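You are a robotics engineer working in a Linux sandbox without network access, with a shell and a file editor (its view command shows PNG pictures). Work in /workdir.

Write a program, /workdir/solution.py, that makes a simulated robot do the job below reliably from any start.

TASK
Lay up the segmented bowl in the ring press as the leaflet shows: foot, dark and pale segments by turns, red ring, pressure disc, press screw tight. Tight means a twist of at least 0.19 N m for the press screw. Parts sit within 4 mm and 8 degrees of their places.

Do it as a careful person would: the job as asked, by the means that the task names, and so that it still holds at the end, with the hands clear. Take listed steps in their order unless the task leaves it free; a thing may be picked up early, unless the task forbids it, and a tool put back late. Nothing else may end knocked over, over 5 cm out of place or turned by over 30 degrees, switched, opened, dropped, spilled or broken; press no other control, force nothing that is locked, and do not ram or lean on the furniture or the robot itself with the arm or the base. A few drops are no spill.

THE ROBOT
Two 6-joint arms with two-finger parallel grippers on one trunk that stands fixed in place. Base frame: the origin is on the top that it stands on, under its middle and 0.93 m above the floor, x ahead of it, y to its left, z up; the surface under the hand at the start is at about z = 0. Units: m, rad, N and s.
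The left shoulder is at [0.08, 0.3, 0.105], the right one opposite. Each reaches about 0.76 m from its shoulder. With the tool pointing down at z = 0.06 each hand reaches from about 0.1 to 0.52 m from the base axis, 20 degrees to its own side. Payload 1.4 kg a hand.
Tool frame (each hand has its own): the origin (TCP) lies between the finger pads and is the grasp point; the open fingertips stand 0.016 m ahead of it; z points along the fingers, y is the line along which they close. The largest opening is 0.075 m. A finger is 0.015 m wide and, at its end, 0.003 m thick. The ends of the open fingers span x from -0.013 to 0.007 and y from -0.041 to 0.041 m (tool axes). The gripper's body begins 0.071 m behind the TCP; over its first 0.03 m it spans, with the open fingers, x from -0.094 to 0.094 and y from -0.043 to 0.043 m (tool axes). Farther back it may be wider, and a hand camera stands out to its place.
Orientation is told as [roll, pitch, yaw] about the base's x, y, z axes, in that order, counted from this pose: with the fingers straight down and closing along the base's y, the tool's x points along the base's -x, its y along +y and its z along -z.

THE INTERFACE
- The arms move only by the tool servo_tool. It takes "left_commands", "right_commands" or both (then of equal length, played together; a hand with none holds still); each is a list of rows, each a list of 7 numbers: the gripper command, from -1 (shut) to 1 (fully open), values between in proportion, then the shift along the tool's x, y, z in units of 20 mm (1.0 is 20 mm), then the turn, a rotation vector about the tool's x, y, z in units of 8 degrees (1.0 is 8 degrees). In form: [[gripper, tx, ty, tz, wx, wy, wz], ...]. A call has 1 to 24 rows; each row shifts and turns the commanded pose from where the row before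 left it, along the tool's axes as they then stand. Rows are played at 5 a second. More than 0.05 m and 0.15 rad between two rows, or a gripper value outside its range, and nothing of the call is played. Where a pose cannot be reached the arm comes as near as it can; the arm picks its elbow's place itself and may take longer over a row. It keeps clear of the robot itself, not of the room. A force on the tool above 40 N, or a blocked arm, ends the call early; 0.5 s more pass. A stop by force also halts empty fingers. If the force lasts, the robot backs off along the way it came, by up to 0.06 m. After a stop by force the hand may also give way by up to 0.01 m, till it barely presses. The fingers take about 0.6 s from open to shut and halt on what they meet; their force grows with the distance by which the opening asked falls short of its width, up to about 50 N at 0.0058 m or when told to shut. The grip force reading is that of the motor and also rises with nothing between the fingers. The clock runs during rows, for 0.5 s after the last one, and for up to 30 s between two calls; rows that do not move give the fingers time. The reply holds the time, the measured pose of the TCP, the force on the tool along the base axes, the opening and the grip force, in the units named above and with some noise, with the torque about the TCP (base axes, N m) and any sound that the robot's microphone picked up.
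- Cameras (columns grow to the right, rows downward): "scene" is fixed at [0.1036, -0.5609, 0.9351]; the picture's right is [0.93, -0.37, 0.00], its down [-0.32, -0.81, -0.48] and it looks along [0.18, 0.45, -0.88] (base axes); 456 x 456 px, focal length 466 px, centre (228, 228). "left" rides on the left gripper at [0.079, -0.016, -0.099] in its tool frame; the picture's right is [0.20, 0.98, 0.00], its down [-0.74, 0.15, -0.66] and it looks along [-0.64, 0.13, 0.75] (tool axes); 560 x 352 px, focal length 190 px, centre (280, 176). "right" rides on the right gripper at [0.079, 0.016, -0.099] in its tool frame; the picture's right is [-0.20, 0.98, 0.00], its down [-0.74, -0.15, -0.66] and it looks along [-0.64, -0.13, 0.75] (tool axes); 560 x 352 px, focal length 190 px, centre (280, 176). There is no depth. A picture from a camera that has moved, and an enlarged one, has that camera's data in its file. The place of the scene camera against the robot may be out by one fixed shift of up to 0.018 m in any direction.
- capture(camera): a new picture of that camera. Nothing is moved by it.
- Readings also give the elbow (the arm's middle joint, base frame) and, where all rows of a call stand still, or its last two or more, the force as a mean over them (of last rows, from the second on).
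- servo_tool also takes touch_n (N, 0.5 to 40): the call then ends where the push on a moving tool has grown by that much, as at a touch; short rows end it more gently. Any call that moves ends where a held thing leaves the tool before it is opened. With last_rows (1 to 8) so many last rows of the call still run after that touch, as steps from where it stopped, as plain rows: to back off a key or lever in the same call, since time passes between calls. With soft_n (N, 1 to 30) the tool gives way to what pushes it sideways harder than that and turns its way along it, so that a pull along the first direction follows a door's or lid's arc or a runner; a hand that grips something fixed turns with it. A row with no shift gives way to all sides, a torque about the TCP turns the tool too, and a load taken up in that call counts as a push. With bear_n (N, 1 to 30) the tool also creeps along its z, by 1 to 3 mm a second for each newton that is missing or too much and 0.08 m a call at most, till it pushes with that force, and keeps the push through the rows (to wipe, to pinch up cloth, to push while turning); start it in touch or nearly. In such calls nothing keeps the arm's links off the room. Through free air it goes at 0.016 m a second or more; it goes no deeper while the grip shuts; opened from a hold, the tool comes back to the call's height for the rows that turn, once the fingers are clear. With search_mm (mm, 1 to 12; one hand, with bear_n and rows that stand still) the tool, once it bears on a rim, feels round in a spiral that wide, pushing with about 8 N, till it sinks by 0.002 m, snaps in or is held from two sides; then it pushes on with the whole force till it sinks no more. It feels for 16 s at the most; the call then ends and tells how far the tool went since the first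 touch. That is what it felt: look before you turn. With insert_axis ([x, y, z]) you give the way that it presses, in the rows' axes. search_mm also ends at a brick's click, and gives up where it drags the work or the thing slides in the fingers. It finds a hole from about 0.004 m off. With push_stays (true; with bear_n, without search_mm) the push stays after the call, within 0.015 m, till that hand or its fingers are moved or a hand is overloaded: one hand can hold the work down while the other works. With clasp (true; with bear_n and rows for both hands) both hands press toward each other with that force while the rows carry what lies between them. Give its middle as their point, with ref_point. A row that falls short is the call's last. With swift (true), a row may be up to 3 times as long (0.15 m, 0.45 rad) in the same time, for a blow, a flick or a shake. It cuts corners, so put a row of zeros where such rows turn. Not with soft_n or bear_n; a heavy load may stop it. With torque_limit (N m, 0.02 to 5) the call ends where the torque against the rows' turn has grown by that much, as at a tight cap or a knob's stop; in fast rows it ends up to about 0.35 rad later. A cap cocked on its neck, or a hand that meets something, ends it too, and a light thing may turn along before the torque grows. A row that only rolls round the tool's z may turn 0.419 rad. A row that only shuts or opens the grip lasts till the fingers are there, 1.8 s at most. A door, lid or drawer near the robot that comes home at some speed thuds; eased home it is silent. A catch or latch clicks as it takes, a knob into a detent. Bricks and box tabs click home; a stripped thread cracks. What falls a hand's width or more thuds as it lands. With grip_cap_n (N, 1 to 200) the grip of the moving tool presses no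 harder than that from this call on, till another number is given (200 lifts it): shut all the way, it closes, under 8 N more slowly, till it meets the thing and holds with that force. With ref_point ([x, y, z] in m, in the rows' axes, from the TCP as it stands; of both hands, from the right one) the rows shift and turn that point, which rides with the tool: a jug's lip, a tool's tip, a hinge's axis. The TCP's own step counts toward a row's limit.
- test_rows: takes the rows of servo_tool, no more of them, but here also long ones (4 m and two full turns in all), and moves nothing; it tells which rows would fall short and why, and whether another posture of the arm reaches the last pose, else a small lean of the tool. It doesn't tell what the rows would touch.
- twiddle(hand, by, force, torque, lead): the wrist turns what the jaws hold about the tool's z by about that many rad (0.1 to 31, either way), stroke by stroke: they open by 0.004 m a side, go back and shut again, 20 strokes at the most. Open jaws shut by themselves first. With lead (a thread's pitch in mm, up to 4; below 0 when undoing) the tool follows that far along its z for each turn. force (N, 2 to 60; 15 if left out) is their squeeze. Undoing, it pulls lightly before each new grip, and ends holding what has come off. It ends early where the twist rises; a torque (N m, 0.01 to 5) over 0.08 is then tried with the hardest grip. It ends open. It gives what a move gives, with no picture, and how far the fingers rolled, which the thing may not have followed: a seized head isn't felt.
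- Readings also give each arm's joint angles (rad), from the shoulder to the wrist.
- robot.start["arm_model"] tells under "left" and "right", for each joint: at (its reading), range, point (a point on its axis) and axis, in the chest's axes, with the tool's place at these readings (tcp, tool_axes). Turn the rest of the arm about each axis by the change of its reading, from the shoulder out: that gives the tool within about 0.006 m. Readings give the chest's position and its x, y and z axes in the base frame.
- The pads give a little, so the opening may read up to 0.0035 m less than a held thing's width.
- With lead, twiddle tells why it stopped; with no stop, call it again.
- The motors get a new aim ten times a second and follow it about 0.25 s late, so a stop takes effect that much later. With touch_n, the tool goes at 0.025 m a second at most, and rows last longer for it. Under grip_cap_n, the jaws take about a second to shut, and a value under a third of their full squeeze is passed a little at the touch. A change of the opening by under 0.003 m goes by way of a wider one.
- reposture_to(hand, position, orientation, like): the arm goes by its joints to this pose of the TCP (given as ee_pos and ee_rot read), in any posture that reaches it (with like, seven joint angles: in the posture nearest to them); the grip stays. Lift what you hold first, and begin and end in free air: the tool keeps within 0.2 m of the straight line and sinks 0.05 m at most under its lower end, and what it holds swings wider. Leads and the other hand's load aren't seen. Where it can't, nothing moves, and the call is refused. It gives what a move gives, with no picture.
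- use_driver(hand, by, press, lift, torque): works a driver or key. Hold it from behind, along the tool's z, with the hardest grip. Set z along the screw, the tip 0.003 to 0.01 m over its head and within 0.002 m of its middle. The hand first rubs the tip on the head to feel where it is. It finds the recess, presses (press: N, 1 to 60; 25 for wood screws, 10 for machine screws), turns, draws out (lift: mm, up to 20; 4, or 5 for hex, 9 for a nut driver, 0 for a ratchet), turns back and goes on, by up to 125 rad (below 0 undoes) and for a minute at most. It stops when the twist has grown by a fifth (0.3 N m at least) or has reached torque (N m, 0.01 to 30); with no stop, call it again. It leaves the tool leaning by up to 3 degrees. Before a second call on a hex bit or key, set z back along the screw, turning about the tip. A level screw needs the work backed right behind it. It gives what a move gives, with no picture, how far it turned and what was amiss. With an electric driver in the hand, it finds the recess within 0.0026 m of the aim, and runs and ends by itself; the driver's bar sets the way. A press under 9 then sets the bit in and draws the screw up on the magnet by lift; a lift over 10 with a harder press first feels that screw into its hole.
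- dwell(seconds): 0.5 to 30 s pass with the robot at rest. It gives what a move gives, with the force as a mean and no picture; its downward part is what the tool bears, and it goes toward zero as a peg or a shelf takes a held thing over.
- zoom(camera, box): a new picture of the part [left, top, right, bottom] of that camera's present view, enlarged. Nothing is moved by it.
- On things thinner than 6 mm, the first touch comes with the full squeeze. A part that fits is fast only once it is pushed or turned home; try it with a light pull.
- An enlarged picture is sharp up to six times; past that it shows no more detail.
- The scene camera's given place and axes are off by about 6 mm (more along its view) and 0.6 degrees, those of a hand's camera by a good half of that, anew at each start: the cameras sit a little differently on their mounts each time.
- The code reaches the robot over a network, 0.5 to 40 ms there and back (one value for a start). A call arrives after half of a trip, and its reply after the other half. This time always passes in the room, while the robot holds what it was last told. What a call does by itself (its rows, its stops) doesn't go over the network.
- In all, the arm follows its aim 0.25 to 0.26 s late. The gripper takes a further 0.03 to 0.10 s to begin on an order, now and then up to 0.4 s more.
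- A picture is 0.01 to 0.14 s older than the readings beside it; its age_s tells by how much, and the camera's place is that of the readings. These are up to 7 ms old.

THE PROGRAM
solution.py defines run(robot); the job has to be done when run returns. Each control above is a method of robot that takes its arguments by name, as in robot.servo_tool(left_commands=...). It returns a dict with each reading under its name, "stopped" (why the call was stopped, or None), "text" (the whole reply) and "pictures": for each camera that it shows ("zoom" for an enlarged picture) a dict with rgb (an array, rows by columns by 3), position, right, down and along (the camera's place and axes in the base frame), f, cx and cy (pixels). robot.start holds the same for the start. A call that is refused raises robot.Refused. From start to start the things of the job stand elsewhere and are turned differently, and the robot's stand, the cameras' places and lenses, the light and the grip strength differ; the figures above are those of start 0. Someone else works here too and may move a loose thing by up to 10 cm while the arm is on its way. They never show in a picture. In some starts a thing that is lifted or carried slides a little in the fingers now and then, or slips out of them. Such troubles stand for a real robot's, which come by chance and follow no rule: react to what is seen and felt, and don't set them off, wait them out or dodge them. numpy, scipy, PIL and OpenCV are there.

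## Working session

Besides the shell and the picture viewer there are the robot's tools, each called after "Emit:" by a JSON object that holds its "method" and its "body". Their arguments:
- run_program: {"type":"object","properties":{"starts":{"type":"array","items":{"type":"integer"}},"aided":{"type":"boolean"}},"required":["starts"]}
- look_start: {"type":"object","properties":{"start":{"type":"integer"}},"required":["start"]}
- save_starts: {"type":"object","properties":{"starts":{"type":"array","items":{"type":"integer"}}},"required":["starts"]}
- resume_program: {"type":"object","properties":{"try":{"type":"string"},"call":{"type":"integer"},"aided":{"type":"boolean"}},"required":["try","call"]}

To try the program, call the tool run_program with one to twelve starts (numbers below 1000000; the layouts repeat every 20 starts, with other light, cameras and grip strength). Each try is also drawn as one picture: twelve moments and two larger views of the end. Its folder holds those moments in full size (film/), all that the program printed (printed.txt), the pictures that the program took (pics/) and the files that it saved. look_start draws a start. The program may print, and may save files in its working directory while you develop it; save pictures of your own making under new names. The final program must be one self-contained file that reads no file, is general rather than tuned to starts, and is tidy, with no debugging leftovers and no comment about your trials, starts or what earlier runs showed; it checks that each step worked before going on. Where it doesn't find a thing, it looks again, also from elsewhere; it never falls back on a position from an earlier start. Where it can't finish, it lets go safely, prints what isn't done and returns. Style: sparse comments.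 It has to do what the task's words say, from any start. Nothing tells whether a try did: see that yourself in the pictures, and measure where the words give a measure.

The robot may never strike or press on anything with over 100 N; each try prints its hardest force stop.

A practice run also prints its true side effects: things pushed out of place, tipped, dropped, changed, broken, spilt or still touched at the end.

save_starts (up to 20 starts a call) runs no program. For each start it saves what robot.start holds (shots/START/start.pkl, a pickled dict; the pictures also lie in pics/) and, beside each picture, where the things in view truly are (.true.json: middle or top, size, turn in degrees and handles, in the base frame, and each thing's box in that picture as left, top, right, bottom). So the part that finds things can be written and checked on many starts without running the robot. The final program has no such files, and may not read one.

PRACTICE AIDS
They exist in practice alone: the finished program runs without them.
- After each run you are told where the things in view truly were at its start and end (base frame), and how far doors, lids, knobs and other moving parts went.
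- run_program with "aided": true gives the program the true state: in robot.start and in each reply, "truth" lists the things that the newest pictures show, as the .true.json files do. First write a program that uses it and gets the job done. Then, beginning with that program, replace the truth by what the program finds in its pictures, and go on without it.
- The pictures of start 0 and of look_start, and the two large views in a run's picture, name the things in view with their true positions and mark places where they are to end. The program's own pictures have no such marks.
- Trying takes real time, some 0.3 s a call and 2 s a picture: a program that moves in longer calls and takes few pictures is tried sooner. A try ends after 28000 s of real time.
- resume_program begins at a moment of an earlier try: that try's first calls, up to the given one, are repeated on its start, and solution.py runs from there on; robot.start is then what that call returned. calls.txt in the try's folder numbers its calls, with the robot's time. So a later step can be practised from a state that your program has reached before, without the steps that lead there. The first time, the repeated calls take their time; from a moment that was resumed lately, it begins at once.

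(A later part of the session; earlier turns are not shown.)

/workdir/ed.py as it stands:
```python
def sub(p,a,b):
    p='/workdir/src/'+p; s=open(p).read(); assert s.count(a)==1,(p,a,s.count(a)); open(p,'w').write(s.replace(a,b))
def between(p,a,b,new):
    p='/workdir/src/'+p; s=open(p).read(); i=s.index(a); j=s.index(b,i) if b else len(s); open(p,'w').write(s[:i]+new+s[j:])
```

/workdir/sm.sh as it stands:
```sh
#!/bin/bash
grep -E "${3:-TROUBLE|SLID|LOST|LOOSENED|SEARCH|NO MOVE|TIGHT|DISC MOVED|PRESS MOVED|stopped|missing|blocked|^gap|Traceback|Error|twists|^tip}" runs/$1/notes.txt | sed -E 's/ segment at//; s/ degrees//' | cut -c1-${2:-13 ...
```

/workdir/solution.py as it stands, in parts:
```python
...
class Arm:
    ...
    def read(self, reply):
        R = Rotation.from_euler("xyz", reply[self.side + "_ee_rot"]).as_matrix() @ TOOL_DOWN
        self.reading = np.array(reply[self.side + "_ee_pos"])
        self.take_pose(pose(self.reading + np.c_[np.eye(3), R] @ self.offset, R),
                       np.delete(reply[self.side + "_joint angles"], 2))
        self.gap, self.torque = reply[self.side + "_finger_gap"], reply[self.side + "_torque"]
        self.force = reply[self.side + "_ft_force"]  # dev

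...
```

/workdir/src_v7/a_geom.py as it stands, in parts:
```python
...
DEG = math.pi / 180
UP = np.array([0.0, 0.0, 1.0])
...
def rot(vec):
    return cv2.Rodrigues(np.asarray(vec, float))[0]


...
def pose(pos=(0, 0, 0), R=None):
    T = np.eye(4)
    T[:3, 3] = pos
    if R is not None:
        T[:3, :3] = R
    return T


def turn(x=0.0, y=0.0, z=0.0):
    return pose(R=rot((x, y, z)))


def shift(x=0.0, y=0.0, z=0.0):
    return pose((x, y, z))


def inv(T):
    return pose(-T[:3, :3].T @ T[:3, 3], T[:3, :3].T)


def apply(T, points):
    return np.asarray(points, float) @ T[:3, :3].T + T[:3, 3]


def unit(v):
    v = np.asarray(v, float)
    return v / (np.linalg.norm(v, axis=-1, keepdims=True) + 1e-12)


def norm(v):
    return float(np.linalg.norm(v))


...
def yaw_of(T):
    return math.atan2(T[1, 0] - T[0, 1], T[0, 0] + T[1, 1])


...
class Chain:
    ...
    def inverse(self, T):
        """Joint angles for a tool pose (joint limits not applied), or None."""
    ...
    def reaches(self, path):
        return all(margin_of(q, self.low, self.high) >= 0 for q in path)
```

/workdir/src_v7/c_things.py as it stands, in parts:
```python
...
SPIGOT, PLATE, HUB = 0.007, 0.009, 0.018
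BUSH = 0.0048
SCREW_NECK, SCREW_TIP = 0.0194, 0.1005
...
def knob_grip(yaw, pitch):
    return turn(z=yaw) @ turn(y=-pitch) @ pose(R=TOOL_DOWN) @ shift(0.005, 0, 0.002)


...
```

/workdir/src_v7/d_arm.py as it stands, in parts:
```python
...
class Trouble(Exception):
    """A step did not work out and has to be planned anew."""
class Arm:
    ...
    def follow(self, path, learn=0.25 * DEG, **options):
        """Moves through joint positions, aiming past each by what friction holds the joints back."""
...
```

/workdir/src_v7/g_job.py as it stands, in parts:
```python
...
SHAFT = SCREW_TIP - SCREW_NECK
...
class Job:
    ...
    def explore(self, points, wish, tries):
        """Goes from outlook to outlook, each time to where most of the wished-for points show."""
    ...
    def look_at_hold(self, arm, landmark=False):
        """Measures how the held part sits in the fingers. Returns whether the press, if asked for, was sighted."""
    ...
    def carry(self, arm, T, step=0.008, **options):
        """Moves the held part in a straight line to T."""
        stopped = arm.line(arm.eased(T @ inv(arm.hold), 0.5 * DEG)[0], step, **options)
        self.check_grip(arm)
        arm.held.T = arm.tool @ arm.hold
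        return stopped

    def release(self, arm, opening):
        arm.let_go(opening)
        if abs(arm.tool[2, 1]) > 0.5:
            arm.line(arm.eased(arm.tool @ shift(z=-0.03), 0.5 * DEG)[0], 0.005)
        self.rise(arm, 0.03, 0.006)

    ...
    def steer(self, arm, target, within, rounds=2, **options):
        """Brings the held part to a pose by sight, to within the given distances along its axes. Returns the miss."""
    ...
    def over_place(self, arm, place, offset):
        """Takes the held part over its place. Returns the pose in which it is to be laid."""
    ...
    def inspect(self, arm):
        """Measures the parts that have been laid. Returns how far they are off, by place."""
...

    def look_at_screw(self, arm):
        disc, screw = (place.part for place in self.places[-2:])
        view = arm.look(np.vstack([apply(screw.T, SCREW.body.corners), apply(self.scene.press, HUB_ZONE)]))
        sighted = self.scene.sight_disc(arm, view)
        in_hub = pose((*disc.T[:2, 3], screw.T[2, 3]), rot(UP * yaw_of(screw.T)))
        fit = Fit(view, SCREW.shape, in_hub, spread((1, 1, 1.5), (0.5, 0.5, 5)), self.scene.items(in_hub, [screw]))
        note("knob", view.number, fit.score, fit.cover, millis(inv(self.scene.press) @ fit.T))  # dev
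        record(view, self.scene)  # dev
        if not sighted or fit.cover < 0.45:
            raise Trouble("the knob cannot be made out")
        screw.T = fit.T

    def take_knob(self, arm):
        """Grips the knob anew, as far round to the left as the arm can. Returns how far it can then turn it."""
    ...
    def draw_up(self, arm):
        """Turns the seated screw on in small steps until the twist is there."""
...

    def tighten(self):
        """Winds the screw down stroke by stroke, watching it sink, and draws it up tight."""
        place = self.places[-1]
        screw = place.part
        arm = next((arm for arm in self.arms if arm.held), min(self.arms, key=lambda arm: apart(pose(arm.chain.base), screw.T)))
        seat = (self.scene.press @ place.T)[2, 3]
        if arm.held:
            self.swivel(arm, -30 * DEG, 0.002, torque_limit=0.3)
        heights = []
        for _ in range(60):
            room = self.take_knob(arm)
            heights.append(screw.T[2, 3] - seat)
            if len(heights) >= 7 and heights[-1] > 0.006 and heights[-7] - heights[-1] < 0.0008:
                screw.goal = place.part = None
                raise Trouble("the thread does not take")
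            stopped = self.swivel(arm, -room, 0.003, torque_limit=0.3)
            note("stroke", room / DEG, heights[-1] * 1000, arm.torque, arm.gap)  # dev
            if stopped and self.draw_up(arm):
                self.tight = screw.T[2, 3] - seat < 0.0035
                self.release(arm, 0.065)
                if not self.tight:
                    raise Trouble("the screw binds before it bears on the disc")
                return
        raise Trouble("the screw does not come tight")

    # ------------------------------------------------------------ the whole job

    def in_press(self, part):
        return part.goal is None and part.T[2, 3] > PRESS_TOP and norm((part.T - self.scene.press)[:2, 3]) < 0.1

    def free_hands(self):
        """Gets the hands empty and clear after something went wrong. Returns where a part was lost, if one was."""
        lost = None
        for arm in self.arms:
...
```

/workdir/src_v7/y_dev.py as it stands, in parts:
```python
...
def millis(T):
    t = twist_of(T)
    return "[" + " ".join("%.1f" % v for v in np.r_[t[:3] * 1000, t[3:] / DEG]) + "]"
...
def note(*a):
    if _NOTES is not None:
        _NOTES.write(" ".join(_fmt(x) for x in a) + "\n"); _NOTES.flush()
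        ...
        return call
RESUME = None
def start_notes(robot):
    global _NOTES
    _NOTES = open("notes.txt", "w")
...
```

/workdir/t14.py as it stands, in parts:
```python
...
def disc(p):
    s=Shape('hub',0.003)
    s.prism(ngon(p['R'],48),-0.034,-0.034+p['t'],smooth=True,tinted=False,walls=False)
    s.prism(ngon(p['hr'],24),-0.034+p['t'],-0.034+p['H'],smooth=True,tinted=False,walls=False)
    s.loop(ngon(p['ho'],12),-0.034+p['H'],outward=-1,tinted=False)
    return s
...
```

View /workdir/v/a.png

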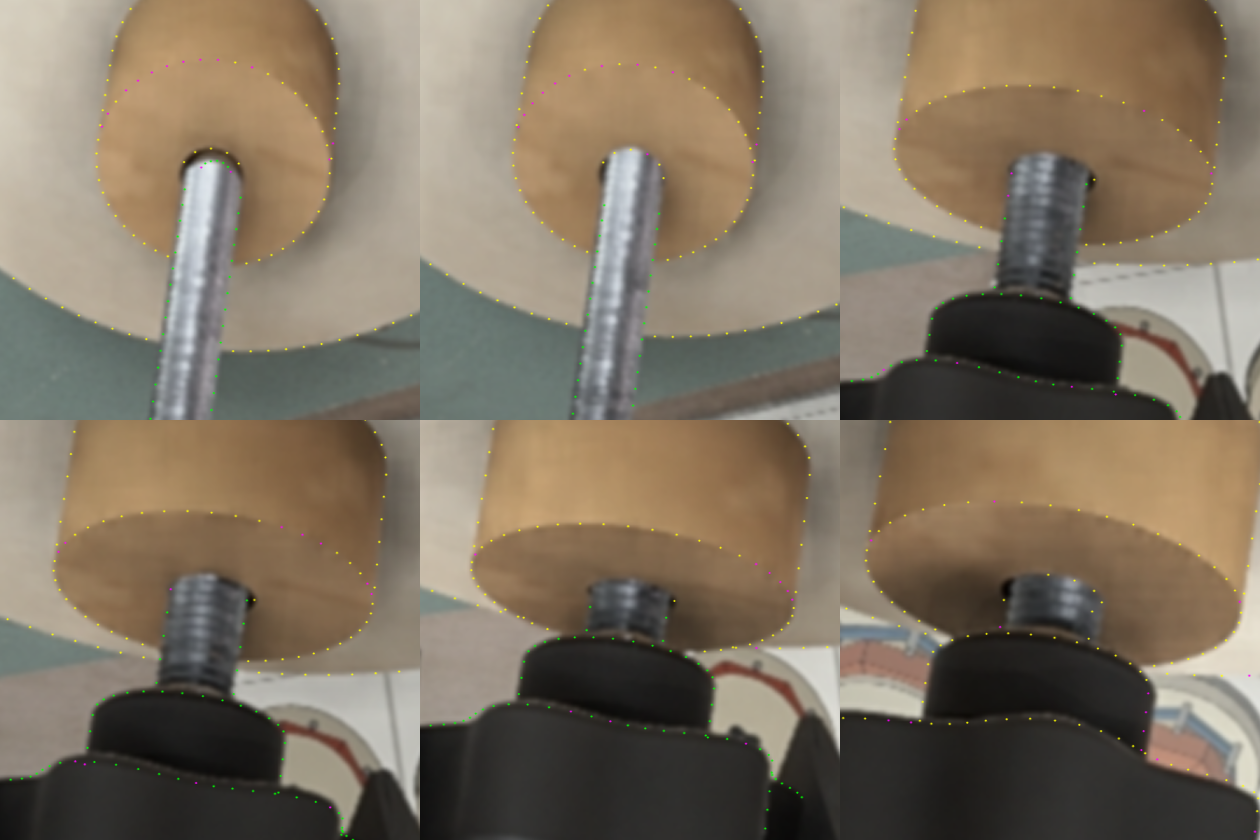

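```bash
cd /workdir; for s in 83 81 94 1171; do echo == $s; ./sm.sh 035_start$s 120 'TROUBLE|LOST|LOOSENED|SEARCH|NO MOVE|TIGHT|PRESS MOVED|stopped|blocked|^gap'; grep CHECKP runs/035_start$s/notes.txt | awk '{printf "%s:%s ", $2, $4}'; echo; done; grep -B7 -A3 "^blocked" runs/035_start8[13]/notes.txt -h | cut -c1-130 | grep -v laid
```

```text
== 83
TROUBLE 297 the part lies otherwise than thought
stopped right out of reach (row 5 (row 5: the arm would meet the robot's body; short by 0.008 m and 0.0 rad))
blocked [-2.7 -8.1 -3.9 0.0 0.1 0.1] (1.4 -0.2 0.2)
TROUBLE 790 the hand met something
TROUBLE 964 the part is not where it was
stopped left stopped in row 12 (left hand): the torque grew by the amount asked; th ()
0:45 1:74 2:99 3:125 4:155 5:181 6:207 7:237 7:297 7:385 8:412 9:446 10:483 11:509 11:542 12:570 12:601 13:628 14:656 15:681 16:706 16:792 16:905 17:932 18:961 18:964 18:983 
== 81
TROUBLE 239 the part cannot be laid as it is held
TROUBLE 331 the part is not where it was
stopped right out of reach (row 4 (row 4: the arm would meet the robot's body; short by 0.01 m and 0.0 rad))
blocked [3.9 -17.5 -5.6 0.1 -0.3 0.1] (0.1 0.8 -0.2)
TROUBLE 715 the hand met something
stopped left stopped in row 8 (left hand): the torque grew by the amount asked; the ()
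stopped left stopped in row 3 (left hand): the torque grew by the amount asked; the ()
0:49 1:122 2:148 3:173 4:203 5:229 5:249 6:275 7:302 8:329 8:331 9:365 10:389 11:413 11:439 12:464 12:491 13:518 13:546 14:574 15:599 16:625 16:715 16:824 17:852 18:874 
== 94
TIGHT route 0.3 -0.00902 (0.03 0.0246)
TIGHT route 0.3 -0.00469 (0.024 0.03)
TROUBLE 743 no room for the fingers
stopped left stopped in row 5 (left hand): the torque grew by the amount asked; the ()
0:69 1:101 2:126 3:152 4:180 5:206 6:241 7:265 7:286 8:316 8:335 9:363 10:388 11:413 12:440 12:472 13:499 14:523 15:549 16:578 16:665 17:697 18:719 18:741 18:743 
== 1171
TROUBLE 604 the held part cannot be made out
stopped right stopped in row 3 (right hand): the held thing left the tool; the comma ()
TROUBLE 606 the part has slipped out
LOST disc [491.4 -215.8 63.6 0.0 0.3 -1.4]
stopped left stopped in row 7 (left hand): the torque grew by the amount asked; the ()
0:46 1:75 2:106 3:134 4:183 4:211 5:240 6:268 7:295 8:321 9:353 10:380 11:407 12:436 13:466 14:502 15:532 16:559 17:595 17:618 18:642 
CHECKPOINT 16 call 625 t 585 cpu 64
MOVE 585 711 red segment at 157.5 degrees right [181.6 -287.2 16.1 17.5 -4.3 -158.0] 263 4.07 [273.3 -135.7 24.2 0.0 0.0 60.0]
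route 0.11 0.000656 (0.0181 0.0167)
stopped right out of reach (row 4 (row 4: the arm would meet the robot's body; short by 0.01 m and 0.0 rad))
blocked [3.9 -17.5 -5.6 0.1 -0.3 0.1] (0.1 0.8 -0.2)
TROUBLE 715 the hand met something
CHECKPOINT 16 call 715 t 594 cpu 65.8
MOVE 594 803 red segment at 157.5 degrees right [181.6 -284.8 17.2 17.6 -4.8 -157.7] 261 9.39 [315.7 -173.3 24.2 0.0 0.0 30.0]
--
CHECKPOINT 16 call 706 t 536 cpu 59.9
MOVE 536 786 red segment at 157.5 degrees right [171.5 -246.8 15.7 19.7 -5.9 -162.5] 269 2.9 [250.0 10.0 24.2 0.0 0.0 90.0]
route 0 0.00075 (0.018 0.0169)
stopped right out of reach (row 5 (row 5: the arm would meet the robot's body; short by 0.008 m and 0.0 rad))
blocked [-2.7 -8.1 -3.9 0.0 0.1 0.1] (1.4 -0.2 0.2)
TROUBLE 790 the hand met something
CHECKPOINT 16 call 792 t 546 cpu 62.9
MOVE 546 884 red segment at 157.5 degrees right [172.2 -244.6 16.1 20.0 -5.7 -162.8] 266 5.34 [255.7 13.3 24.2 0.0 0.0 150.0]
```

```bash
cd /workdir; cat > e4.py <<'EOF'
from ed import *
between('e_scene.py','        if arm.held and not np.allclose(arm.local','        change = disc.T @ inv(fit.T)','''        if arm.held and not np.allclose(arm.local, np.eye(4)):
            # Once the screw touches the disc, it drags it along.
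            in_hub = arm.held.T[2, 3] - SCREW_TIP < disc.T[2, 3] + HUB / 2 - 0.001
            if in_hub or norm((fit.T - disc.T)[:2, 3]) > 0.0025:
                disc.T = pose((*fit.T[:2, 3], disc.T[2, 3]), disc.T[:3, :3])
                note("DISC MOVED" if not in_hub else "drag", millis(inv(self.press) @ disc.T))  # dev
''')
between('g_job.py','    def feel_down(self','''            self.carry(arm, over(0.006), 0.006)''','''    @property
    def hub(self):
        return self.places[-2].part.T[:3, 3]

    def hub_top(self):
        return self.hub + UP * HUB / 2

    def bush_top(self):
        return apply(self.scene.press, UP * BUSH)

    def feel_down(self, arm, hole, enough):
        """Lowers the held screw's tip into the hole at `hole()`, trying nearer and farther if it lands on the rim."""
        def over(height):
            return pose(hole() + along * offset + UP * (height + SCREW_TIP), upright)

        upright = rot(UP * yaw_of(arm.held.T))
        along = unit(np.r_[(hole() - (arm.tool @ arm.mount)[:3, 3])[:2], 0])
        for offset in (-0.0003, -0.0022, 0.0016, -0.004, 0.0034):
''')
EOF
sed -n '/the press screw$/,/the whole job/p' src/g_job.py > /tmp/screw_part.txt; grep -n "def yaw_of" -A4 src/a_geom.py; grep -n "def knob_grip" -A8 src/c_things.py; sed -n 1,40p /tmp/screw_part.txt
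```

```text
65:def yaw_of(T):
66-    return math.atan2(T[1, 0] - T[0, 1], T[0, 0] + T[1, 1])
67-
68-
69-def tilt_of(T):
193:def knob_grip(yaw, pitch):
194-    return turn(z=yaw) @ turn(y=-pitch) @ pose(R=TOOL_DOWN) @ shift(0.005, 0, 0.002)
195-
196-
197-def screw_kind():
198-    shape = screw_shape()
199-    lying = headings(np.eye(3), MAT_TOP + 0.001, 60, 15)
200-    rests = [rot((0, 79 * DEG, 0)) @ rot((0, 0, roll * DEG)) for roll in range(0, 360, 30)]
201-    for R in rests[:2]:
    # ------------------------------------------------------------ the press screw

    def feel_down(self, arm, hole, upright, enough):
        """Lowers the held screw's tip into the hole at `hole()`, trying nearer and farther if it lands on the rim."""
        def over(height):
            return pose(hole() + along * offset + UP * (height + SCREW_TIP), upright)

        along = unit(np.r_[(hole() - (arm.tool @ arm.mount)[:3, 3])[:2], 0])
        for offset in (-0.0003, -0.0022, 0.0016, -0.004, 0.0034):
            self.carry(arm, over(0.006), 0.006)
            for _ in range(2):
                self.steer(arm, over(0.004), (0.0007, 0.0007, 0.002), 1)
            self.carry(arm, over(-0.007), 0.003, learn=0)
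            self.look_at_hold(arm, True)
            note("tip", millis(inv(pose(hole(), upright)) @ arm.held.T @ shift(z=-SCREW_TIP)))  # dev
            if arm.held.T[2, 3] < over(-enough)[2, 3]:
                return
            self.carry(arm, shift(z=0.005) @ arm.held.T, 0.003)
        raise Trouble("the screw does not go in")

    def insert(self, arm, place):
        """Leads the screw through the hub until its tip stands on the thread of the bush."""
        screw, disc = arm.held, self.places[-2].part
        upright = self.over_place(arm, place, (0, 0, SHAFT + 0.005))[:3, :3]
        self.feel_down(arm, lambda: apply(disc.T, HUB / 2 * UP), upright, 0.004)
        self.feel_down(arm, lambda: apply(self.scene.press, (BUSH + 0.003) * UP), upright, 0.0)
        screw.goal, place.part = place, screw

    def swivel(self, arm, angle, sink=0.0, step=7 * DEG, **options):
        """Turns the hand about the axis of the press."""
        axis, start = self.scene.press, arm.tool
        count = math.ceil(abs(angle) / step + 1e-6)
        path = [arm.inverse(shift(z=-sink) @ axis @ turn(z=angle * (i + 1) / count) @ inv(axis) @ start) for i in range(count)]
        if not arm.chain.reaches(path):
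            raise Trouble("out of reach")
        return arm.follow(path, 0, **options)

    def knob_grips(self, arm):
        """Tool poses on the knob that the arm can take, by the angle from its own heading."""
        out = self.scene.press[:2, 3] - arm.chain.base[:2]
```

```bash
cd /workdir; cat > e4.py <<'EOF'
from ed import *
between('e_scene.py','        if arm.held and not np.allclose(arm.local','        change = disc.T @ inv(fit.T)','''        if arm.held and not np.allclose(arm.local, np.eye(4)):
            # Once the screw touches the disc, it drags it along.
            in_hub = arm.held.T[2, 3] - SCREW_TIP < disc.T[2, 3] + HUB / 2 - 0.001
            if in_hub or norm((fit.T - disc.T)[:2, 3]) > 0.0025:
                disc.T = pose((*fit.T[:2, 3], disc.T[2, 3]), disc.T[:3, :3])
                note("DISC MOVED" if not in_hub else "drag", millis(inv(self.press) @ disc.T))  # dev
''')
between('g_job.py','    def feel_down(self','    def look_at_screw(self','''    @property
    def hub(self):
        return self.places[-2].part.T[:3, 3]

    def hub_mouth(self):
        return self.hub + UP * HUB / 2

    def bush_mouth(self):
        return apply(self.scene.press, UP * (BUSH + 0.003))

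    def feel_down(self, arm, mouth, enough):
        """Lowers the held screw's tip into the hole at `mouth()`, trying nearer and farther if it lands on the rim."""
        def over(height):
            return pose(mouth() + along * offset + UP * (height + SCREW_TIP), upright)

        upright = rot(UP * yaw_of(arm.held.T))
        along = unit(np.r_[(mouth() - (arm.tool @ arm.mount)[:3, 3])[:2], 0])
        for offset in (-0.0003, -0.0022, 0.0016, -0.004, 0.0034):
            offset += SPOIL.pop() if SPOIL and not enough else 0  # dev
            self.carry(arm, over(0.006), 0.006)
            for _ in range(2):
                self.steer(arm, over(0.004), (0.0007, 0.0007, 0.002), 1)
            self.carry(arm, over(-0.007), 0.003, learn=0)
            self.look_at_hold(arm, True)
            note("tip", millis(inv(pose(mouth(), upright)) @ arm.held.T @ shift(z=-SCREW_TIP)))  # dev
            if arm.held.T[2, 3] < over(-enough)[2, 3]:
                return
            self.carry(arm, shift(z=0.005) @ arm.held.T, 0.003)
        raise Trouble("the screw does not go in")

    def insert(self, arm, place):
        """Leads the screw through the hub until its tip stands on the thread of the bush."""
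        self.over_place(arm, place, (0, 0, SHAFT + 0.005))
        self.feel_down(arm, self.hub_mouth, 0.004)
        self.feel_down(arm, self.bush_mouth, 0)
        arm.held.goal, place.part = place, arm.held

    def insert_anew(self, arm):
        """Measures where the screw has dragged the disc, and sets its tip on the bush once more."""
        screw = arm.held
        self.release(arm, 0.065)
        for other in self.explore(self.hub[None], np.ones(1), 3):
            self.inspect(other)
            screw.T = pose((*self.hub[:2], screw.T[2, 3]), screw.T[:3, :3])
        self.take_knob(arm)
        self.feel_down(arm, self.bush_mouth, 0)

    def swivel(self, arm, angle, sink=0.0, step=7 * DEG, **options):
        """Turns the hand about the screw's axis."""
        axis, count = pose(self.hub), math.ceil(abs(angle) / step + 1e-6)
        start = inv(axis) @ shift(z=-sink) @ arm.tool
        path = [arm.inverse(axis @ turn(z=angle * (i + 1) / count) @ start) for i in range(count)]
        if not arm.chain.reaches(path):
            raise Trouble("out of reach")
        return arm.follow(path, 0, **options)

    def knob_grips(self, arm):
        """Tool poses on the knob that the arm can take, by the angle from its own heading."""
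        out = self.hub - arm.chain.base
        knob = pose((*self.hub[:2], self.places[-1].part.T[2, 3]), rot(UP * math.atan2(out[1], out[0])))
        return lambda angle: knob @ knob_grip(angle, 40 * DEG), yaw_of(knob)

''')
between('g_job.py','    def tighten(self','    # ------------------------------------------------------------ the whole job','''    def wind_down(self, arm):
        """Winds the screw down stroke by stroke, watching it sink, and draws it up. Returns whether the thread took."""
        place, heights = self.places[-1], []
        if arm.held:
            self.swivel(arm, -30 * DEG, 0.002, torque_limit=0.3)
        for _ in range(60):
            room = self.take_knob(arm)
            heights.append((place.part.T - self.scene.press @ place.T)[2, 3])
            if len(heights) >= 7 and heights[-1] > 0.006 and heights[-7] - heights[-1] < 0.0008:
                return False
            stopped = self.swivel(arm, -room, 0.003, torque_limit=0.3)
            note("stroke", room / DEG, heights[-1] * 1000, arm.torque, arm.gap)  # dev
            if stopped and self.draw_up(arm):
                return True
        raise Trouble("the screw does not come tight")

    def tighten(self):
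        place = self.places[-1]
        screw = place.part
        arm = min(self.arms, key=lambda arm: (not arm.held, norm(arm.chain.base - self.hub)))
        for attempt in range(3):
            if attempt:
                note("ANEW", self.robot.count)  # dev
                self.insert_anew(arm)
            if self.wind_down(arm):
                self.tight = (screw.T - self.scene.press @ place.T)[2, 3] < 0.0035
                self.release(arm, 0.065)
                if not self.tight:
                    raise Trouble("the screw binds before it bears on the disc")
                return
        screw.goal = place.part = None
        raise Trouble("the thread does not take")

''')
sub('y_dev.py','RESUME = None\n','RESUME = None\nSPOIL = []\n')
EOF
python e4.py; cat build.py; ls runs/035_start1176/check*.pkl | tail -8; ls runs/035_start81/check*.pkl | tail -3
```

```text
import glob,sys,re
final='final' in sys.argv
parts=[]
for f in sorted(glob.glob('/workdir/src/[a-z]_*.py')):
    if final and '_dev' in f: continue
    s=open(f).read()
    if final: s=''.join(l for l in s.splitlines(True) if not l.rstrip().endswith('# dev'))
    parts.append(s.strip('\n')+'\n')
s='\n\n'.join(parts)
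for a in sys.argv[1:]:
    if a.endswith('.pkl'): s=s.replace('RESUME = None','RESUME = %r'%('/workdir/runs/'+a))
if 'plan' in sys.argv: s=s.replace('MODE = None','MODE = 1')
compile(s,'solution.py','exec'); open('/workdir/solution.py','w').write(s); print(len(s.splitlines()),'lines')
runs/035_start1176/check0981.pkl
runs/035_start1176/check1002.pkl
runs/035_start1176/check1129.pkl
runs/035_start1176/check1153.pkl
runs/035_start1176/check1173.pkl
runs/035_start1176/check1197.pkl
runs/035_start1176/check1228.pkl
runs/035_start1176/check1253.pkl
runs/035_start81/check0824.pkl
runs/035_start81/check0852.pkl
runs/035_start81/check0874.pkl
```

```bash
cd /workdir; ls runs/035_start86/check*.pkl | tail -2; C=$(ls runs/035_start86/check*.pkl | tail -2 | head -1); grep -E "CHECKP|^MOVE" runs/035_start86/notes.txt | tail -6 | cut -c1-100; python build.py 035_start1176/check0848.pkl
```

```text
runs/035_start86/check0568.pkl
runs/035_start86/check0589.pkl
CHECKPOINT 17 call 544 t 498 cpu 56.9
MOVE 498 544 pressure disc right [493.6 -421.9 35.2 0.2 -0.1 0.3] 164 1.24 False
CHECKPOINT 18 call 568 t 518 cpu 58.9
MOVE 518 568 press screw right [456.3 -34.2 30.6 99.0 -26.3 -118.1] 442 5.57 [256.5 -423.6 35.3 92.8
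CHECKPOINT 18 call 589 t 541 cpu 65.4
MOVE 541 589 press screw right [254.8 -420.2 32.3 93.0 0.5 -97.6] 133 2.69 False
2411 lines
```

Emit:
{"method": "resume_program", "body": {"try": "035_start1176", "call": 848}}

```text
start 1176: the program ran to its end; ended at 841 s after 162 calls; force stops 0; side effects: none; picture: runs/036_start1176/film.png
truly, at the start (base frame, m): eight-sided bowl foot middle [0.41, 0.147, 0.018], turned -90.0 degrees; walnut bowl segment middle [0.266, 0.13, 0.025], turned 99.0 degrees; maple bowl segment middle [0.223, 0.213, 0.025], turned 16.0 degrees; walnut bowl segment middle [0.256, 0.388, 0.017], turned -160.0 degrees; maple bowl segment middle [0.335, 0.145, 0.025], turned -90.0 degrees; walnut bowl segment middle [0.335, 0.23, 0.025], turned -90.0 degrees; maple bowl segment middle [0.36, 0.33, 0.025], turned 46.0 degrees; walnut bowl segment middle [0.405, 0.236, 0.025], turned -90.0 degrees; maple bowl segment middle [0.449, 0.379, 0.021], turned 56.0 degrees; red bowl segment middle [0.244, -0.242, 0.025], turned 105.0 degrees; red bowl segment middle [0.166, -0.278, 0.013], turned -178.0 degrees; red bowl segment middle [0.185, -0.347, 0.013], turned 108.0 degrees; red bowl segment middle [0.358, -0.152, 0.025], turned 0.0 degrees; red bowl segment middle [0.356, -0.202, 0.025], turned -8.0 degrees; red bowl segment middle [0.358, -0.282, 0.025], turned 0.0 degrees; red bowl segment middle [0.346, -0.368, 0.025], turned -67.0 degrees
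truly, at the end (base frame, m): walnut bowl segment middle [0.36, 0.036, 0.054], turned 0.0 degrees; walnut bowl segment middle [0.36, -0.056, 0.054], turned 180.0 degrees; maple bowl segment middle [0.328, 0.021, 0.054], turned 45.0 degrees; red bowl segment middle [0.338, -0.065, 0.079], turned 158.0 degrees; red bowl segment middle [0.382, -0.065, 0.079], turned -158.0 degrees; red bowl segment middle [0.305, 0.01, 0.079], turned 68.0 degrees; red bowl segment middle [0.414, -0.034, 0.079], turned -112.0 degrees; red bowl segment middle [0.335, 0.043, 0.079], turned 22.0 degrees; red bowl segment middle [0.382, 0.043, 0.079], turned -22.0 degrees; red bowl segment middle [0.306, -0.034, 0.079], turned 113.0 degrees; red bowl segment middle [0.415, 0.01, 0.079], turned -67.0 degrees; pressure disc middle [0.361, -0.01, 0.102], turned 37.0 degrees; press screw middle [0.36, -0.01, 0.093], turned 139.0 degrees; ring press middle [0.36, -0.01, 0.043], turned -90.0 degrees; spare bar lamp middle [0.177, 0.717, 0.011], turned -172.0 degrees; long cardboard box middle [0.39, -0.73, 0.1], turned -178.0 degrees
The bowl is laid up and the press screw is tight.
```

```bash
cd /workdir; grep -E "^(tip|drag|DISC|steer|ANEW|TROUBLE|twists)" runs/036_start1176/notes.txt | cut -c1-90; grep ^stroke runs/036_start1176/notes.txt | head -4; python build.py 035_start86/check0589.pkl; sed -i 's/^SPOIL = \[\]/SPOIL = [0.0065]/' solution.py; grep -n "^SPOIL" solution.py
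```

```text
steer [-0.7 0.0 0.3 0.3 0.5 0.0]
steer [-0.7 0.0 0.4 0.3 0.6 -0.0]
drag [0.3 -0.0 67.3 -0.2 0.4 29.6]
tip [0.9 0.2 -7.1 0.0 -0.3 -0.2]
drag [0.4 0.3 67.3 -0.2 0.4 29.6]
steer [-0.1 -0.3 2.2 0.4 0.1 0.2]
drag [1.1 0.8 67.3 -0.2 0.4 29.6]
steer [0.4 0.4 -0.1 -0.1 0.0 -0.8]
drag [-0.3 -0.8 67.3 -0.2 0.4 29.6]
tip [-0.1 -1.1 -3.5 -0.4 -0.2 0.4]
twists (0.2 0.26 0.25 0.56 0.5)
stroke 121 8.17 (-0.37 0.25 0.03) 0.0423
stroke 123 7.74 (-0.19 0.07 0.02) 0.0422
stroke 119 7.27 (-0.09 0.27 0.04) 0.0424
stroke 123 6.82 (-0.35 0.23 0.08) 0.0421
2411 lines
2343:SPOIL = [0.0065]
```

Emit:
{"method": "resume_program", "body": {"try": "035_start86", "call": 589}}

```text
start 86: the program ran to its end; ended at 849 s after 244 calls; force stops 0; side effects: none; picture: runs/037_start86/film.png
truly, at the start (base frame, m): eight-sided bowl foot middle [0.41, -0.053, 0.018], turned -90.0 degrees; walnut bowl segment middle [0.177, -0.095, 0.013], turned -120.0 degrees; maple bowl segment middle [0.201, 0.01, 0.022], turned 24.0 degrees; walnut bowl segment middle [0.188, 0.142, 0.013], turned 12.0 degrees; maple bowl segment middle [0.335, -0.055, 0.025], turned -90.0 degrees; walnut bowl segment middle [0.33, 0.012, 0.025], turned 44.0 degrees; maple bowl segment middle [0.335, 0.115, 0.025], turned -90.0 degrees; walnut bowl segment middle [0.405, 0.036, 0.025], turned -90.0 degrees; maple bowl segment middle [0.418, 0.148, 0.025], turned -163.0 degrees; red bowl segment middle [0.174, -0.386, 0.013], turned 121.0 degrees; red bowl segment middle [0.265, -0.417, 0.025], turned 0.0 degrees; red bowl segment middle [0.193, -0.491, 0.013], turned 88.0 degrees; red bowl segment middle [0.185, -0.594, 0.013], turned -100.0 degrees; red bowl segment middle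 [0.358, -0.352, 0.025], turned 0.0 degrees; red bowl segment middle [0.354, -0.409, 0.025], turned -28.0 degrees; red bowl segment middle [0.358, -0.482, 0.025], turned 0.0 degrees
truly, at the end (base frame, m): maple bowl segment middle [0.329, -0.243, 0.054], turned 136.0 degrees; maple bowl segment middle [0.393, -0.243, 0.054], turned -134.0 degrees; walnut bowl segment middle [0.361, -0.256, 0.054], turned -180.0 degrees; maple bowl segment middle [0.328, -0.179, 0.054], turned 46.0 degrees; red bowl segment middle [0.382, -0.264, 0.079], turned -159.0 degrees; red bowl segment middle [0.306, -0.233, 0.079], turned 113.0 degrees; red bowl segment middle [0.413, -0.185, 0.079], turned -68.0 degrees; red bowl segment middle [0.337, -0.157, 0.079], turned 22.0 degrees; red bowl segment middle [0.381, -0.156, 0.079], turned -23.0 degrees; red bowl segment middle [0.306, -0.189, 0.079], turned 68.0 degrees; red bowl segment middle [0.337, -0.264, 0.079], turned 158.0 degrees; pressure disc middle [0.361, -0.211, 0.102], turned -56.0 degrees; press screw middle [0.361, -0.21, 0.093], turned 169.0 degrees; ring press middle [0.361, -0.21, 0.043], turned -90.0 degrees; bowl parts board middle [0.39, -0.21, 0.031], turned -90.0 degrees; spare bar lamp middle [0.177, 0.517, 0.011], turned -172.0 degrees
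The bowl is laid up and the press screw is tight.
```

```bash
cd /workdir; grep -E "^(tip|drag|DISC|ANEW|TROUBLE|twists|stroke|   laid.*disc)" runs/037_start86/notes.txt | cut -c1-100 | head -36; cp -r src src_v8; python build.py final; awk 'length>120{print FILENAME": "FNR": "length}' solution.py | wc -l; awk 'length>120' solution.py | cut -c1-170; python -m pyflakes solution.py 2>&1 | head; grep -nE "note\(|record\(|dev|checkpoint|SPOIL|\.force|\.number" solution.py
```

```text
drag [-0.5 -1.8 67.5 0.0 0.1 29.2]
tip [0.7 -0.1 -7.4 -0.0 0.0 -0.2]
drag [2.8 -0.7 67.5 0.0 0.1 29.2]
drag [3.8 0.2 67.5 0.0 0.1 29.2]
drag [4.7 -0.5 67.5 0.0 0.1 29.2]
tip [4.1 -4.0 -3.5 -0.1 -0.3 0.5]
stroke 118 8.78 (-0.04 0.09 0) 0.0426
stroke 118 8.81 (-0.02 0.12 0.03) 0.0426
stroke 123 8.78 (0.01 0.03 0.05) 0.0421
stroke 123 9.28 (0.08 0.03 0.02) 0.0422
stroke 118 8.74 (0.04 -0.02 0.06) 0.0422
stroke 123 8.98 (0.04 0.04 0.01) 0.0428
ANEW 87
   laid 93 pressure disc 0.709 105 (3.96 -2.54 -1.15) (-0.0245 0.492 0)
   laid 95 pressure disc 0.724 122 (3.58 -2.72 -0.526) (-0.0622 0.17 0)
   laid 97 pressure disc 0.756 130 (3.78 -2.88 -0.747) (-0.26 0.795 0)
drag [2.1 0.3 67.3 -0.5 0.7 29.9]
drag [1.0 0.7 67.3 -0.5 0.7 29.9]
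drag [0.8 -0.1 67.3 -0.5 0.7 29.9]
tip [-1.3 -0.8 -3.3 0.0 0.5 -0.1]
stroke 90.8 8.41 (-0.54 0.05 0.05) 0.0424
stroke 123 7.99 (-0.92 0.16 0.08) 0.0424
stroke 123 7.59 (-0.59 0.58 -0.03) 0.0424
stroke 123 7.1 (-0.7 -0.12 0.04) 0.0423
stroke 123 6.57 (-0.96 0.04 0.08) 0.0423
stroke 123 6.17 (-0.78 -0.2 0.06) 0.0424
stroke 123 5.52 (-0.63 -0.22 0.11) 0.0423
stroke 122 5.13 (-0.49 -0.17 0.08) 0.0423
stroke 123 4.55 (-0.85 -0.09 0.06) 0.0422
stroke 123 4.05 (-0.65 0.13 0.1) 0.0423
stroke 122 3.57 (-0.43 0.04 0.09) 0.0425
stroke 123 3.12 (-0.98 0.28 0.04) 0.0422
stroke 123 2.47 (-0.71 0.51 0.03) 0.0421
stroke 123 2 (-0.5 0.71 0.05) 0.0425
stroke 123 1.52 (-0.69 -0.08 0.09) 0.0425
stroke 123 1.08 (-0.82 0.48 0.07) 0.0419
2273 lines
14
            for i, j in {tuple(sorted(pair)) for face in ConvexHull(hull).simplices for pair in zip(face, face[[1, 2, 0]])}:
        if (corners.min(0) < other.corners.max(0) + least).all() and (corners.max(0) > other.corners.min(0) - least).all():
    shape.solid(np.vstack([box((0.064, 0.1), (-0.034, 0.034), (-0.122, -0.082)), box((0,), (-0.02, 0.02), (-0.14, -0.11))]))
            raise Trouble("the part has slipped out" if stopped and "left the tool" in stopped else "the way is blocked")
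        if part.kind.count == 1 and all(other is part or other.score < part.score - 0.1 for other in self.of_kind(part.kind)):
        """The next move that brings one of the parts to one of the goals, or nearer to it; grips tried there cost more."""
                           if abs(rest[2] @ grip.G[:3, 1]) < 0.2 and rest[2] @ grip.G[:3, 2] < 0), key=lambda item: item[1])[:90]
            return min(min(clearance(shape, tool @ T, others), lowest(shape, tool @ T) - 2 * MAT_TOP) for shape, T in moving)
            new = [min((norm((q - old) * (2, 2, 2, 2, 2, 0.6)) for old, *_ in arm.sightings), default=1) for q in postures]
                self.scene.observe(arm.look(apply(arm.tool @ arm.mount, box((x - 0.8, x + 0.8), (y - 0.5, y + 0.5), (1,)))))
        zone, sight = (HUB_ZONE, self.scene.sight_disc) if part.kind is SCREW else (PRESS.corners, self.scene.sight_press)
                other = Fit(view, part.kind.shape, guess, spread((5, 1, 5), (2, 8, 2), axes), others, reaches=(24, 9, 4, 3))
            self.swivel(arm, wrap(heading + start - math.atan2(-arm.tool[0, 1], arm.tool[1, 1])), step=20 * DEG, swift=True)
            near = [part for part in loose if part not in wanted and any(apart(part.T, other.T) < 0.09 for other in wanted)]
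python3.13: No module named pyflakes
475:    """Root of a pose covariance: deviations along (mm) and about (degrees) the given axes."""
```

```bash
cd /workdir; sed -n 1,30p solution.py; tail -15 solution.py; sed -n '/^def screw_kind/,/^# ---/p' solution.py | head -60
```

```text
"""Lays up a segmented bowl in the ring press, guided by the hand cameras."""
import collections
import contextlib
import functools
import itertools
import math

import cv2
import numpy as np
from scipy.spatial import ConvexHull
from scipy.spatial.transform import Rotation

DEG = math.pi / 180
UP = np.array([0.0, 0.0, 1.0])
TOOL_DOWN = np.diag([-1.0, 1.0, -1.0])


# ---------------------------------------------------------------- poses

def rot(vec):
    return cv2.Rodrigues(np.asarray(vec, float))[0]


def rotvec(R):
    return Rotation.from_matrix(R[:3, :3]).as_rotvec()


def pose(pos=(0, 0, 0), R=None):
    T = np.eye(4)
    T[:3, 3] = pos
                for arm in self.arms:
                    self.park(arm)
                break
        undone = [place.name for place in self.places if place.part is None] + ["tightening"] * (not self.tight)
        print("Not done: " + ", ".join(undone) if undone else "The bowl is laid up and the press screw is tight.")


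def run(robot):
    job = Job(robot)
    try:
        job.prepare()
        job.work()
    except Exception as error:
        print(f"Stopped: {error!r}")
    job.finish()
def screw_kind():
    shape = screw_shape()
    lying = headings(np.eye(3), MAT_TOP + 0.001, 60, 15)
    rests = [rot((0, 79 * DEG, 0)) @ rot((0, 0, roll * DEG)) for roll in range(0, 360, 30)]
    for R in rests[:2]:
        lying += headings(R, MAT_TOP, 360, 15)
    grips, spares = [], []
    for yaw, pitch in itertools.product(range(0, 360, 15), (32, 40, 48, 56, 70, 85)):
        askew = abs(wrap(yaw, 60)) / 30
        G, width, cost = knob_grip(yaw * DEG, pitch * DEG), 0.045 + 0.004 * askew, ((pitch - 38) / 16) ** 2 + askew
        grips.append(Grip(G, width, cost, pitch < 60))
        spares.append(Grip(knob_grip(yaw * DEG, -pitch * DEG), width, 0.5 + askew, False))
    for grip in grips_from_above(0.005, 0.012, 0.0095, (0, 180), range(-48, 49, 12)):
        G = shift(z=-0.048) @ turn(y=90 * DEG) @ grip.G
        if clearance(hand_bulk(24), G, [(Shape().solid(shape.hulls[0]), np.eye(4))]) > 0.004:
            spares += [Grip(turn(z=yaw * DEG) @ G, grip.width, grip.cost / 3 + 1, False) for yaw in range(0, 360, 15)]
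    kind = Kind("screw", shape, 1, 15, lying, grips, spares)
    kind.rests, kind.lift, kind.rise, kind.symmetry = rests[1::2], 0.065, 0.1, 60 * DEG
    return kind


PRESS = press_shape()
# Round the press: the leaflet behind it and the clutter at both ends of the table.
KEEP_OUT = [Shape().solid(np.array([(x, y, z) for y in (-0.25, 0.25) for x, z in
                                    ((0.225, -0.05), (0.29, 0.2), (0.33, 0.2), (0.33, -0.05))]))]
KEEP_OUT += [Shape().solid(box((-0.25, 0.25), (0.6 * side, 0.63 * side), (-0.05, 0.2))) for side in (1, -1)]
# The robot's own trunk and the stands of its arms.
STANDS = [(Shape().solid(box((-0.08, 0.04), (-0.06, 0.06), (0, 0.4))), np.eye(4))]
STANDS += [(Shape().solid(slab(ngon(0.03, 8), 0, 0.13)), shift(0.08, 0.3 * side)) for side in (1, -1)]
WALNUT = segment_kind("walnut", 4, 0.029, 0.062, 0.009)
MAPLE = segment_kind("maple", 4, 0.029, 0.062, 0.009)
RED = segment_kind("red", 8, 0.042, 0.074, 0.012)
FOOT = Kind("foot", bored_shape("foot", ngon(0.0284, 8), FOOT_THICK - 0.0004, 0.0093), 1, 45, flat_or_tilted(45),
            grips_from_above(FOOT_THICK / 2, 0.009, 0.057, range(0, 360, 45), range(-24, 33, 8)), two_sided=True)
DISC = Kind("disc", disc_shape(), 1, 15, [(np.eye(3), MAT_TOP)],
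            grips_from_above(HUB / 2, 0.013, 0.040, range(0, 360, 15), range(-8, 41, 8)))
BLOCK = Kind("block", bored_shape("maple", ngon(0.0198, 4), 0.0496, 0.0055), 1, 90,
             headings(np.eye(3), MAT_TOP, 90, 15))
SCREW = screw_kind()
KINDS = [FOOT, WALNUT, MAPLE, RED, DISC, BLOCK, SCREW]


# ---------------------------------------------------------------- an arm
```

```bash
cd /workdir; grep -n -B3 -A2 "if abs(rest\[2\] @ grip.G" src/f_plan.py; grep -n -B2 -A1 "return min(min(clearance(shape, tool" src/f_plan.py; python - <<'EOF'
import re,ast,collections
s=open('solution.py').read(); t=ast.parse(s)
words=collections.Counter(re.findall(r'[A-Za-z_]\w*',s))
for n in ast.walk(t):
    if isinstance(n,(ast.FunctionDef,ast.ClassDef)) and words[n.name]<2: print('unused def',n.name)
    if isinstance(n,ast.Attribute) and isinstance(n.ctx,ast.Store) and not any(isinstance(m,ast.Attribute) and m.attr==n.attr and isinstance(m.ctx,ast.Load) for m in ast.walk(t)): print('unused attr',n.attr)
for n in t.body:
    if isinstance(n,ast.Assign):
        for x in ast.walk(n):
            if isinstance(x,ast.Name) and isinstance(x.ctx,ast.Store) and words[x.id]<2: print('unused const',x.id)
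for f in ast.walk(t):
    if isinstance(f,ast.FunctionDef):
        st={x.id for x in ast.walk(f) if isinstance(x,ast.Name) and isinstance(x.ctx,ast.Store)}|{a.arg for a in f.args.args}
        ld={x.id for x in ast.walk(f) if isinstance(x,ast.Name) and isinstance(x.ctx,ast.Load)}
        if st-ld-{'_','self'}: print(f.name,'unused',st-ld-{'_','self'})
EOF
grep -n "#" solution.py | grep -v -- "-----" | cut -c1-150
```

```text
128-        part = picks[0].part
129-        rest = max(part.kind.rests, key=lambda R: R[2] @ part.T[2, :3])
130-        finishes = sorted((((arm, grip), cost) for (arm, grip), cost in finishes.items()
131:                           if abs(rest[2] @ grip.G[:3, 1]) < 0.2 and rest[2] @ grip.G[:3, 2] < 0), key=lambda item: item[1])[:90]
132-        onward = []
133-        for T in self.stops(part.kind, self.spots(part, near)[::2], [rest]):
183-        def room(q):
184-            tool = arm.forward(q)
185:            return min(min(clearance(shape, tool @ T, others), lowest(shape, tool @ T) - 2 * MAT_TOP) for shape, T in moving)
186-
unused def run
lower_foot unused {'attempt'}
lower_disc unused {'attempt'}
151:# Colours are (log R/G, log G/B) after white balance. Per material: hue, its
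152:# spread (degrees), and the range of saturation.
733:# Round the press: the leaflet behind it and the clutter at both ends of the table.
737:# The robot's own trunk and the stands of its arms.
1000:            # Stretched out, the arm rings for a while.
1004:                # The wrist has come up against its end stop.
1169:            # Once the screw touches the disc, it drags it along.
1314:                # Shadows blur the outline of the black knob, so a missing screw is tried lying every way.
1573:# A segment is laid this far ahead of its place, since the next ones tend to nudge it back.
1578:# The twist that the screw is drawn up to: well over the 0.19 N m asked for, as the reading includes friction.
2201:                # It is nowhere else, so it still lies in its place.
```

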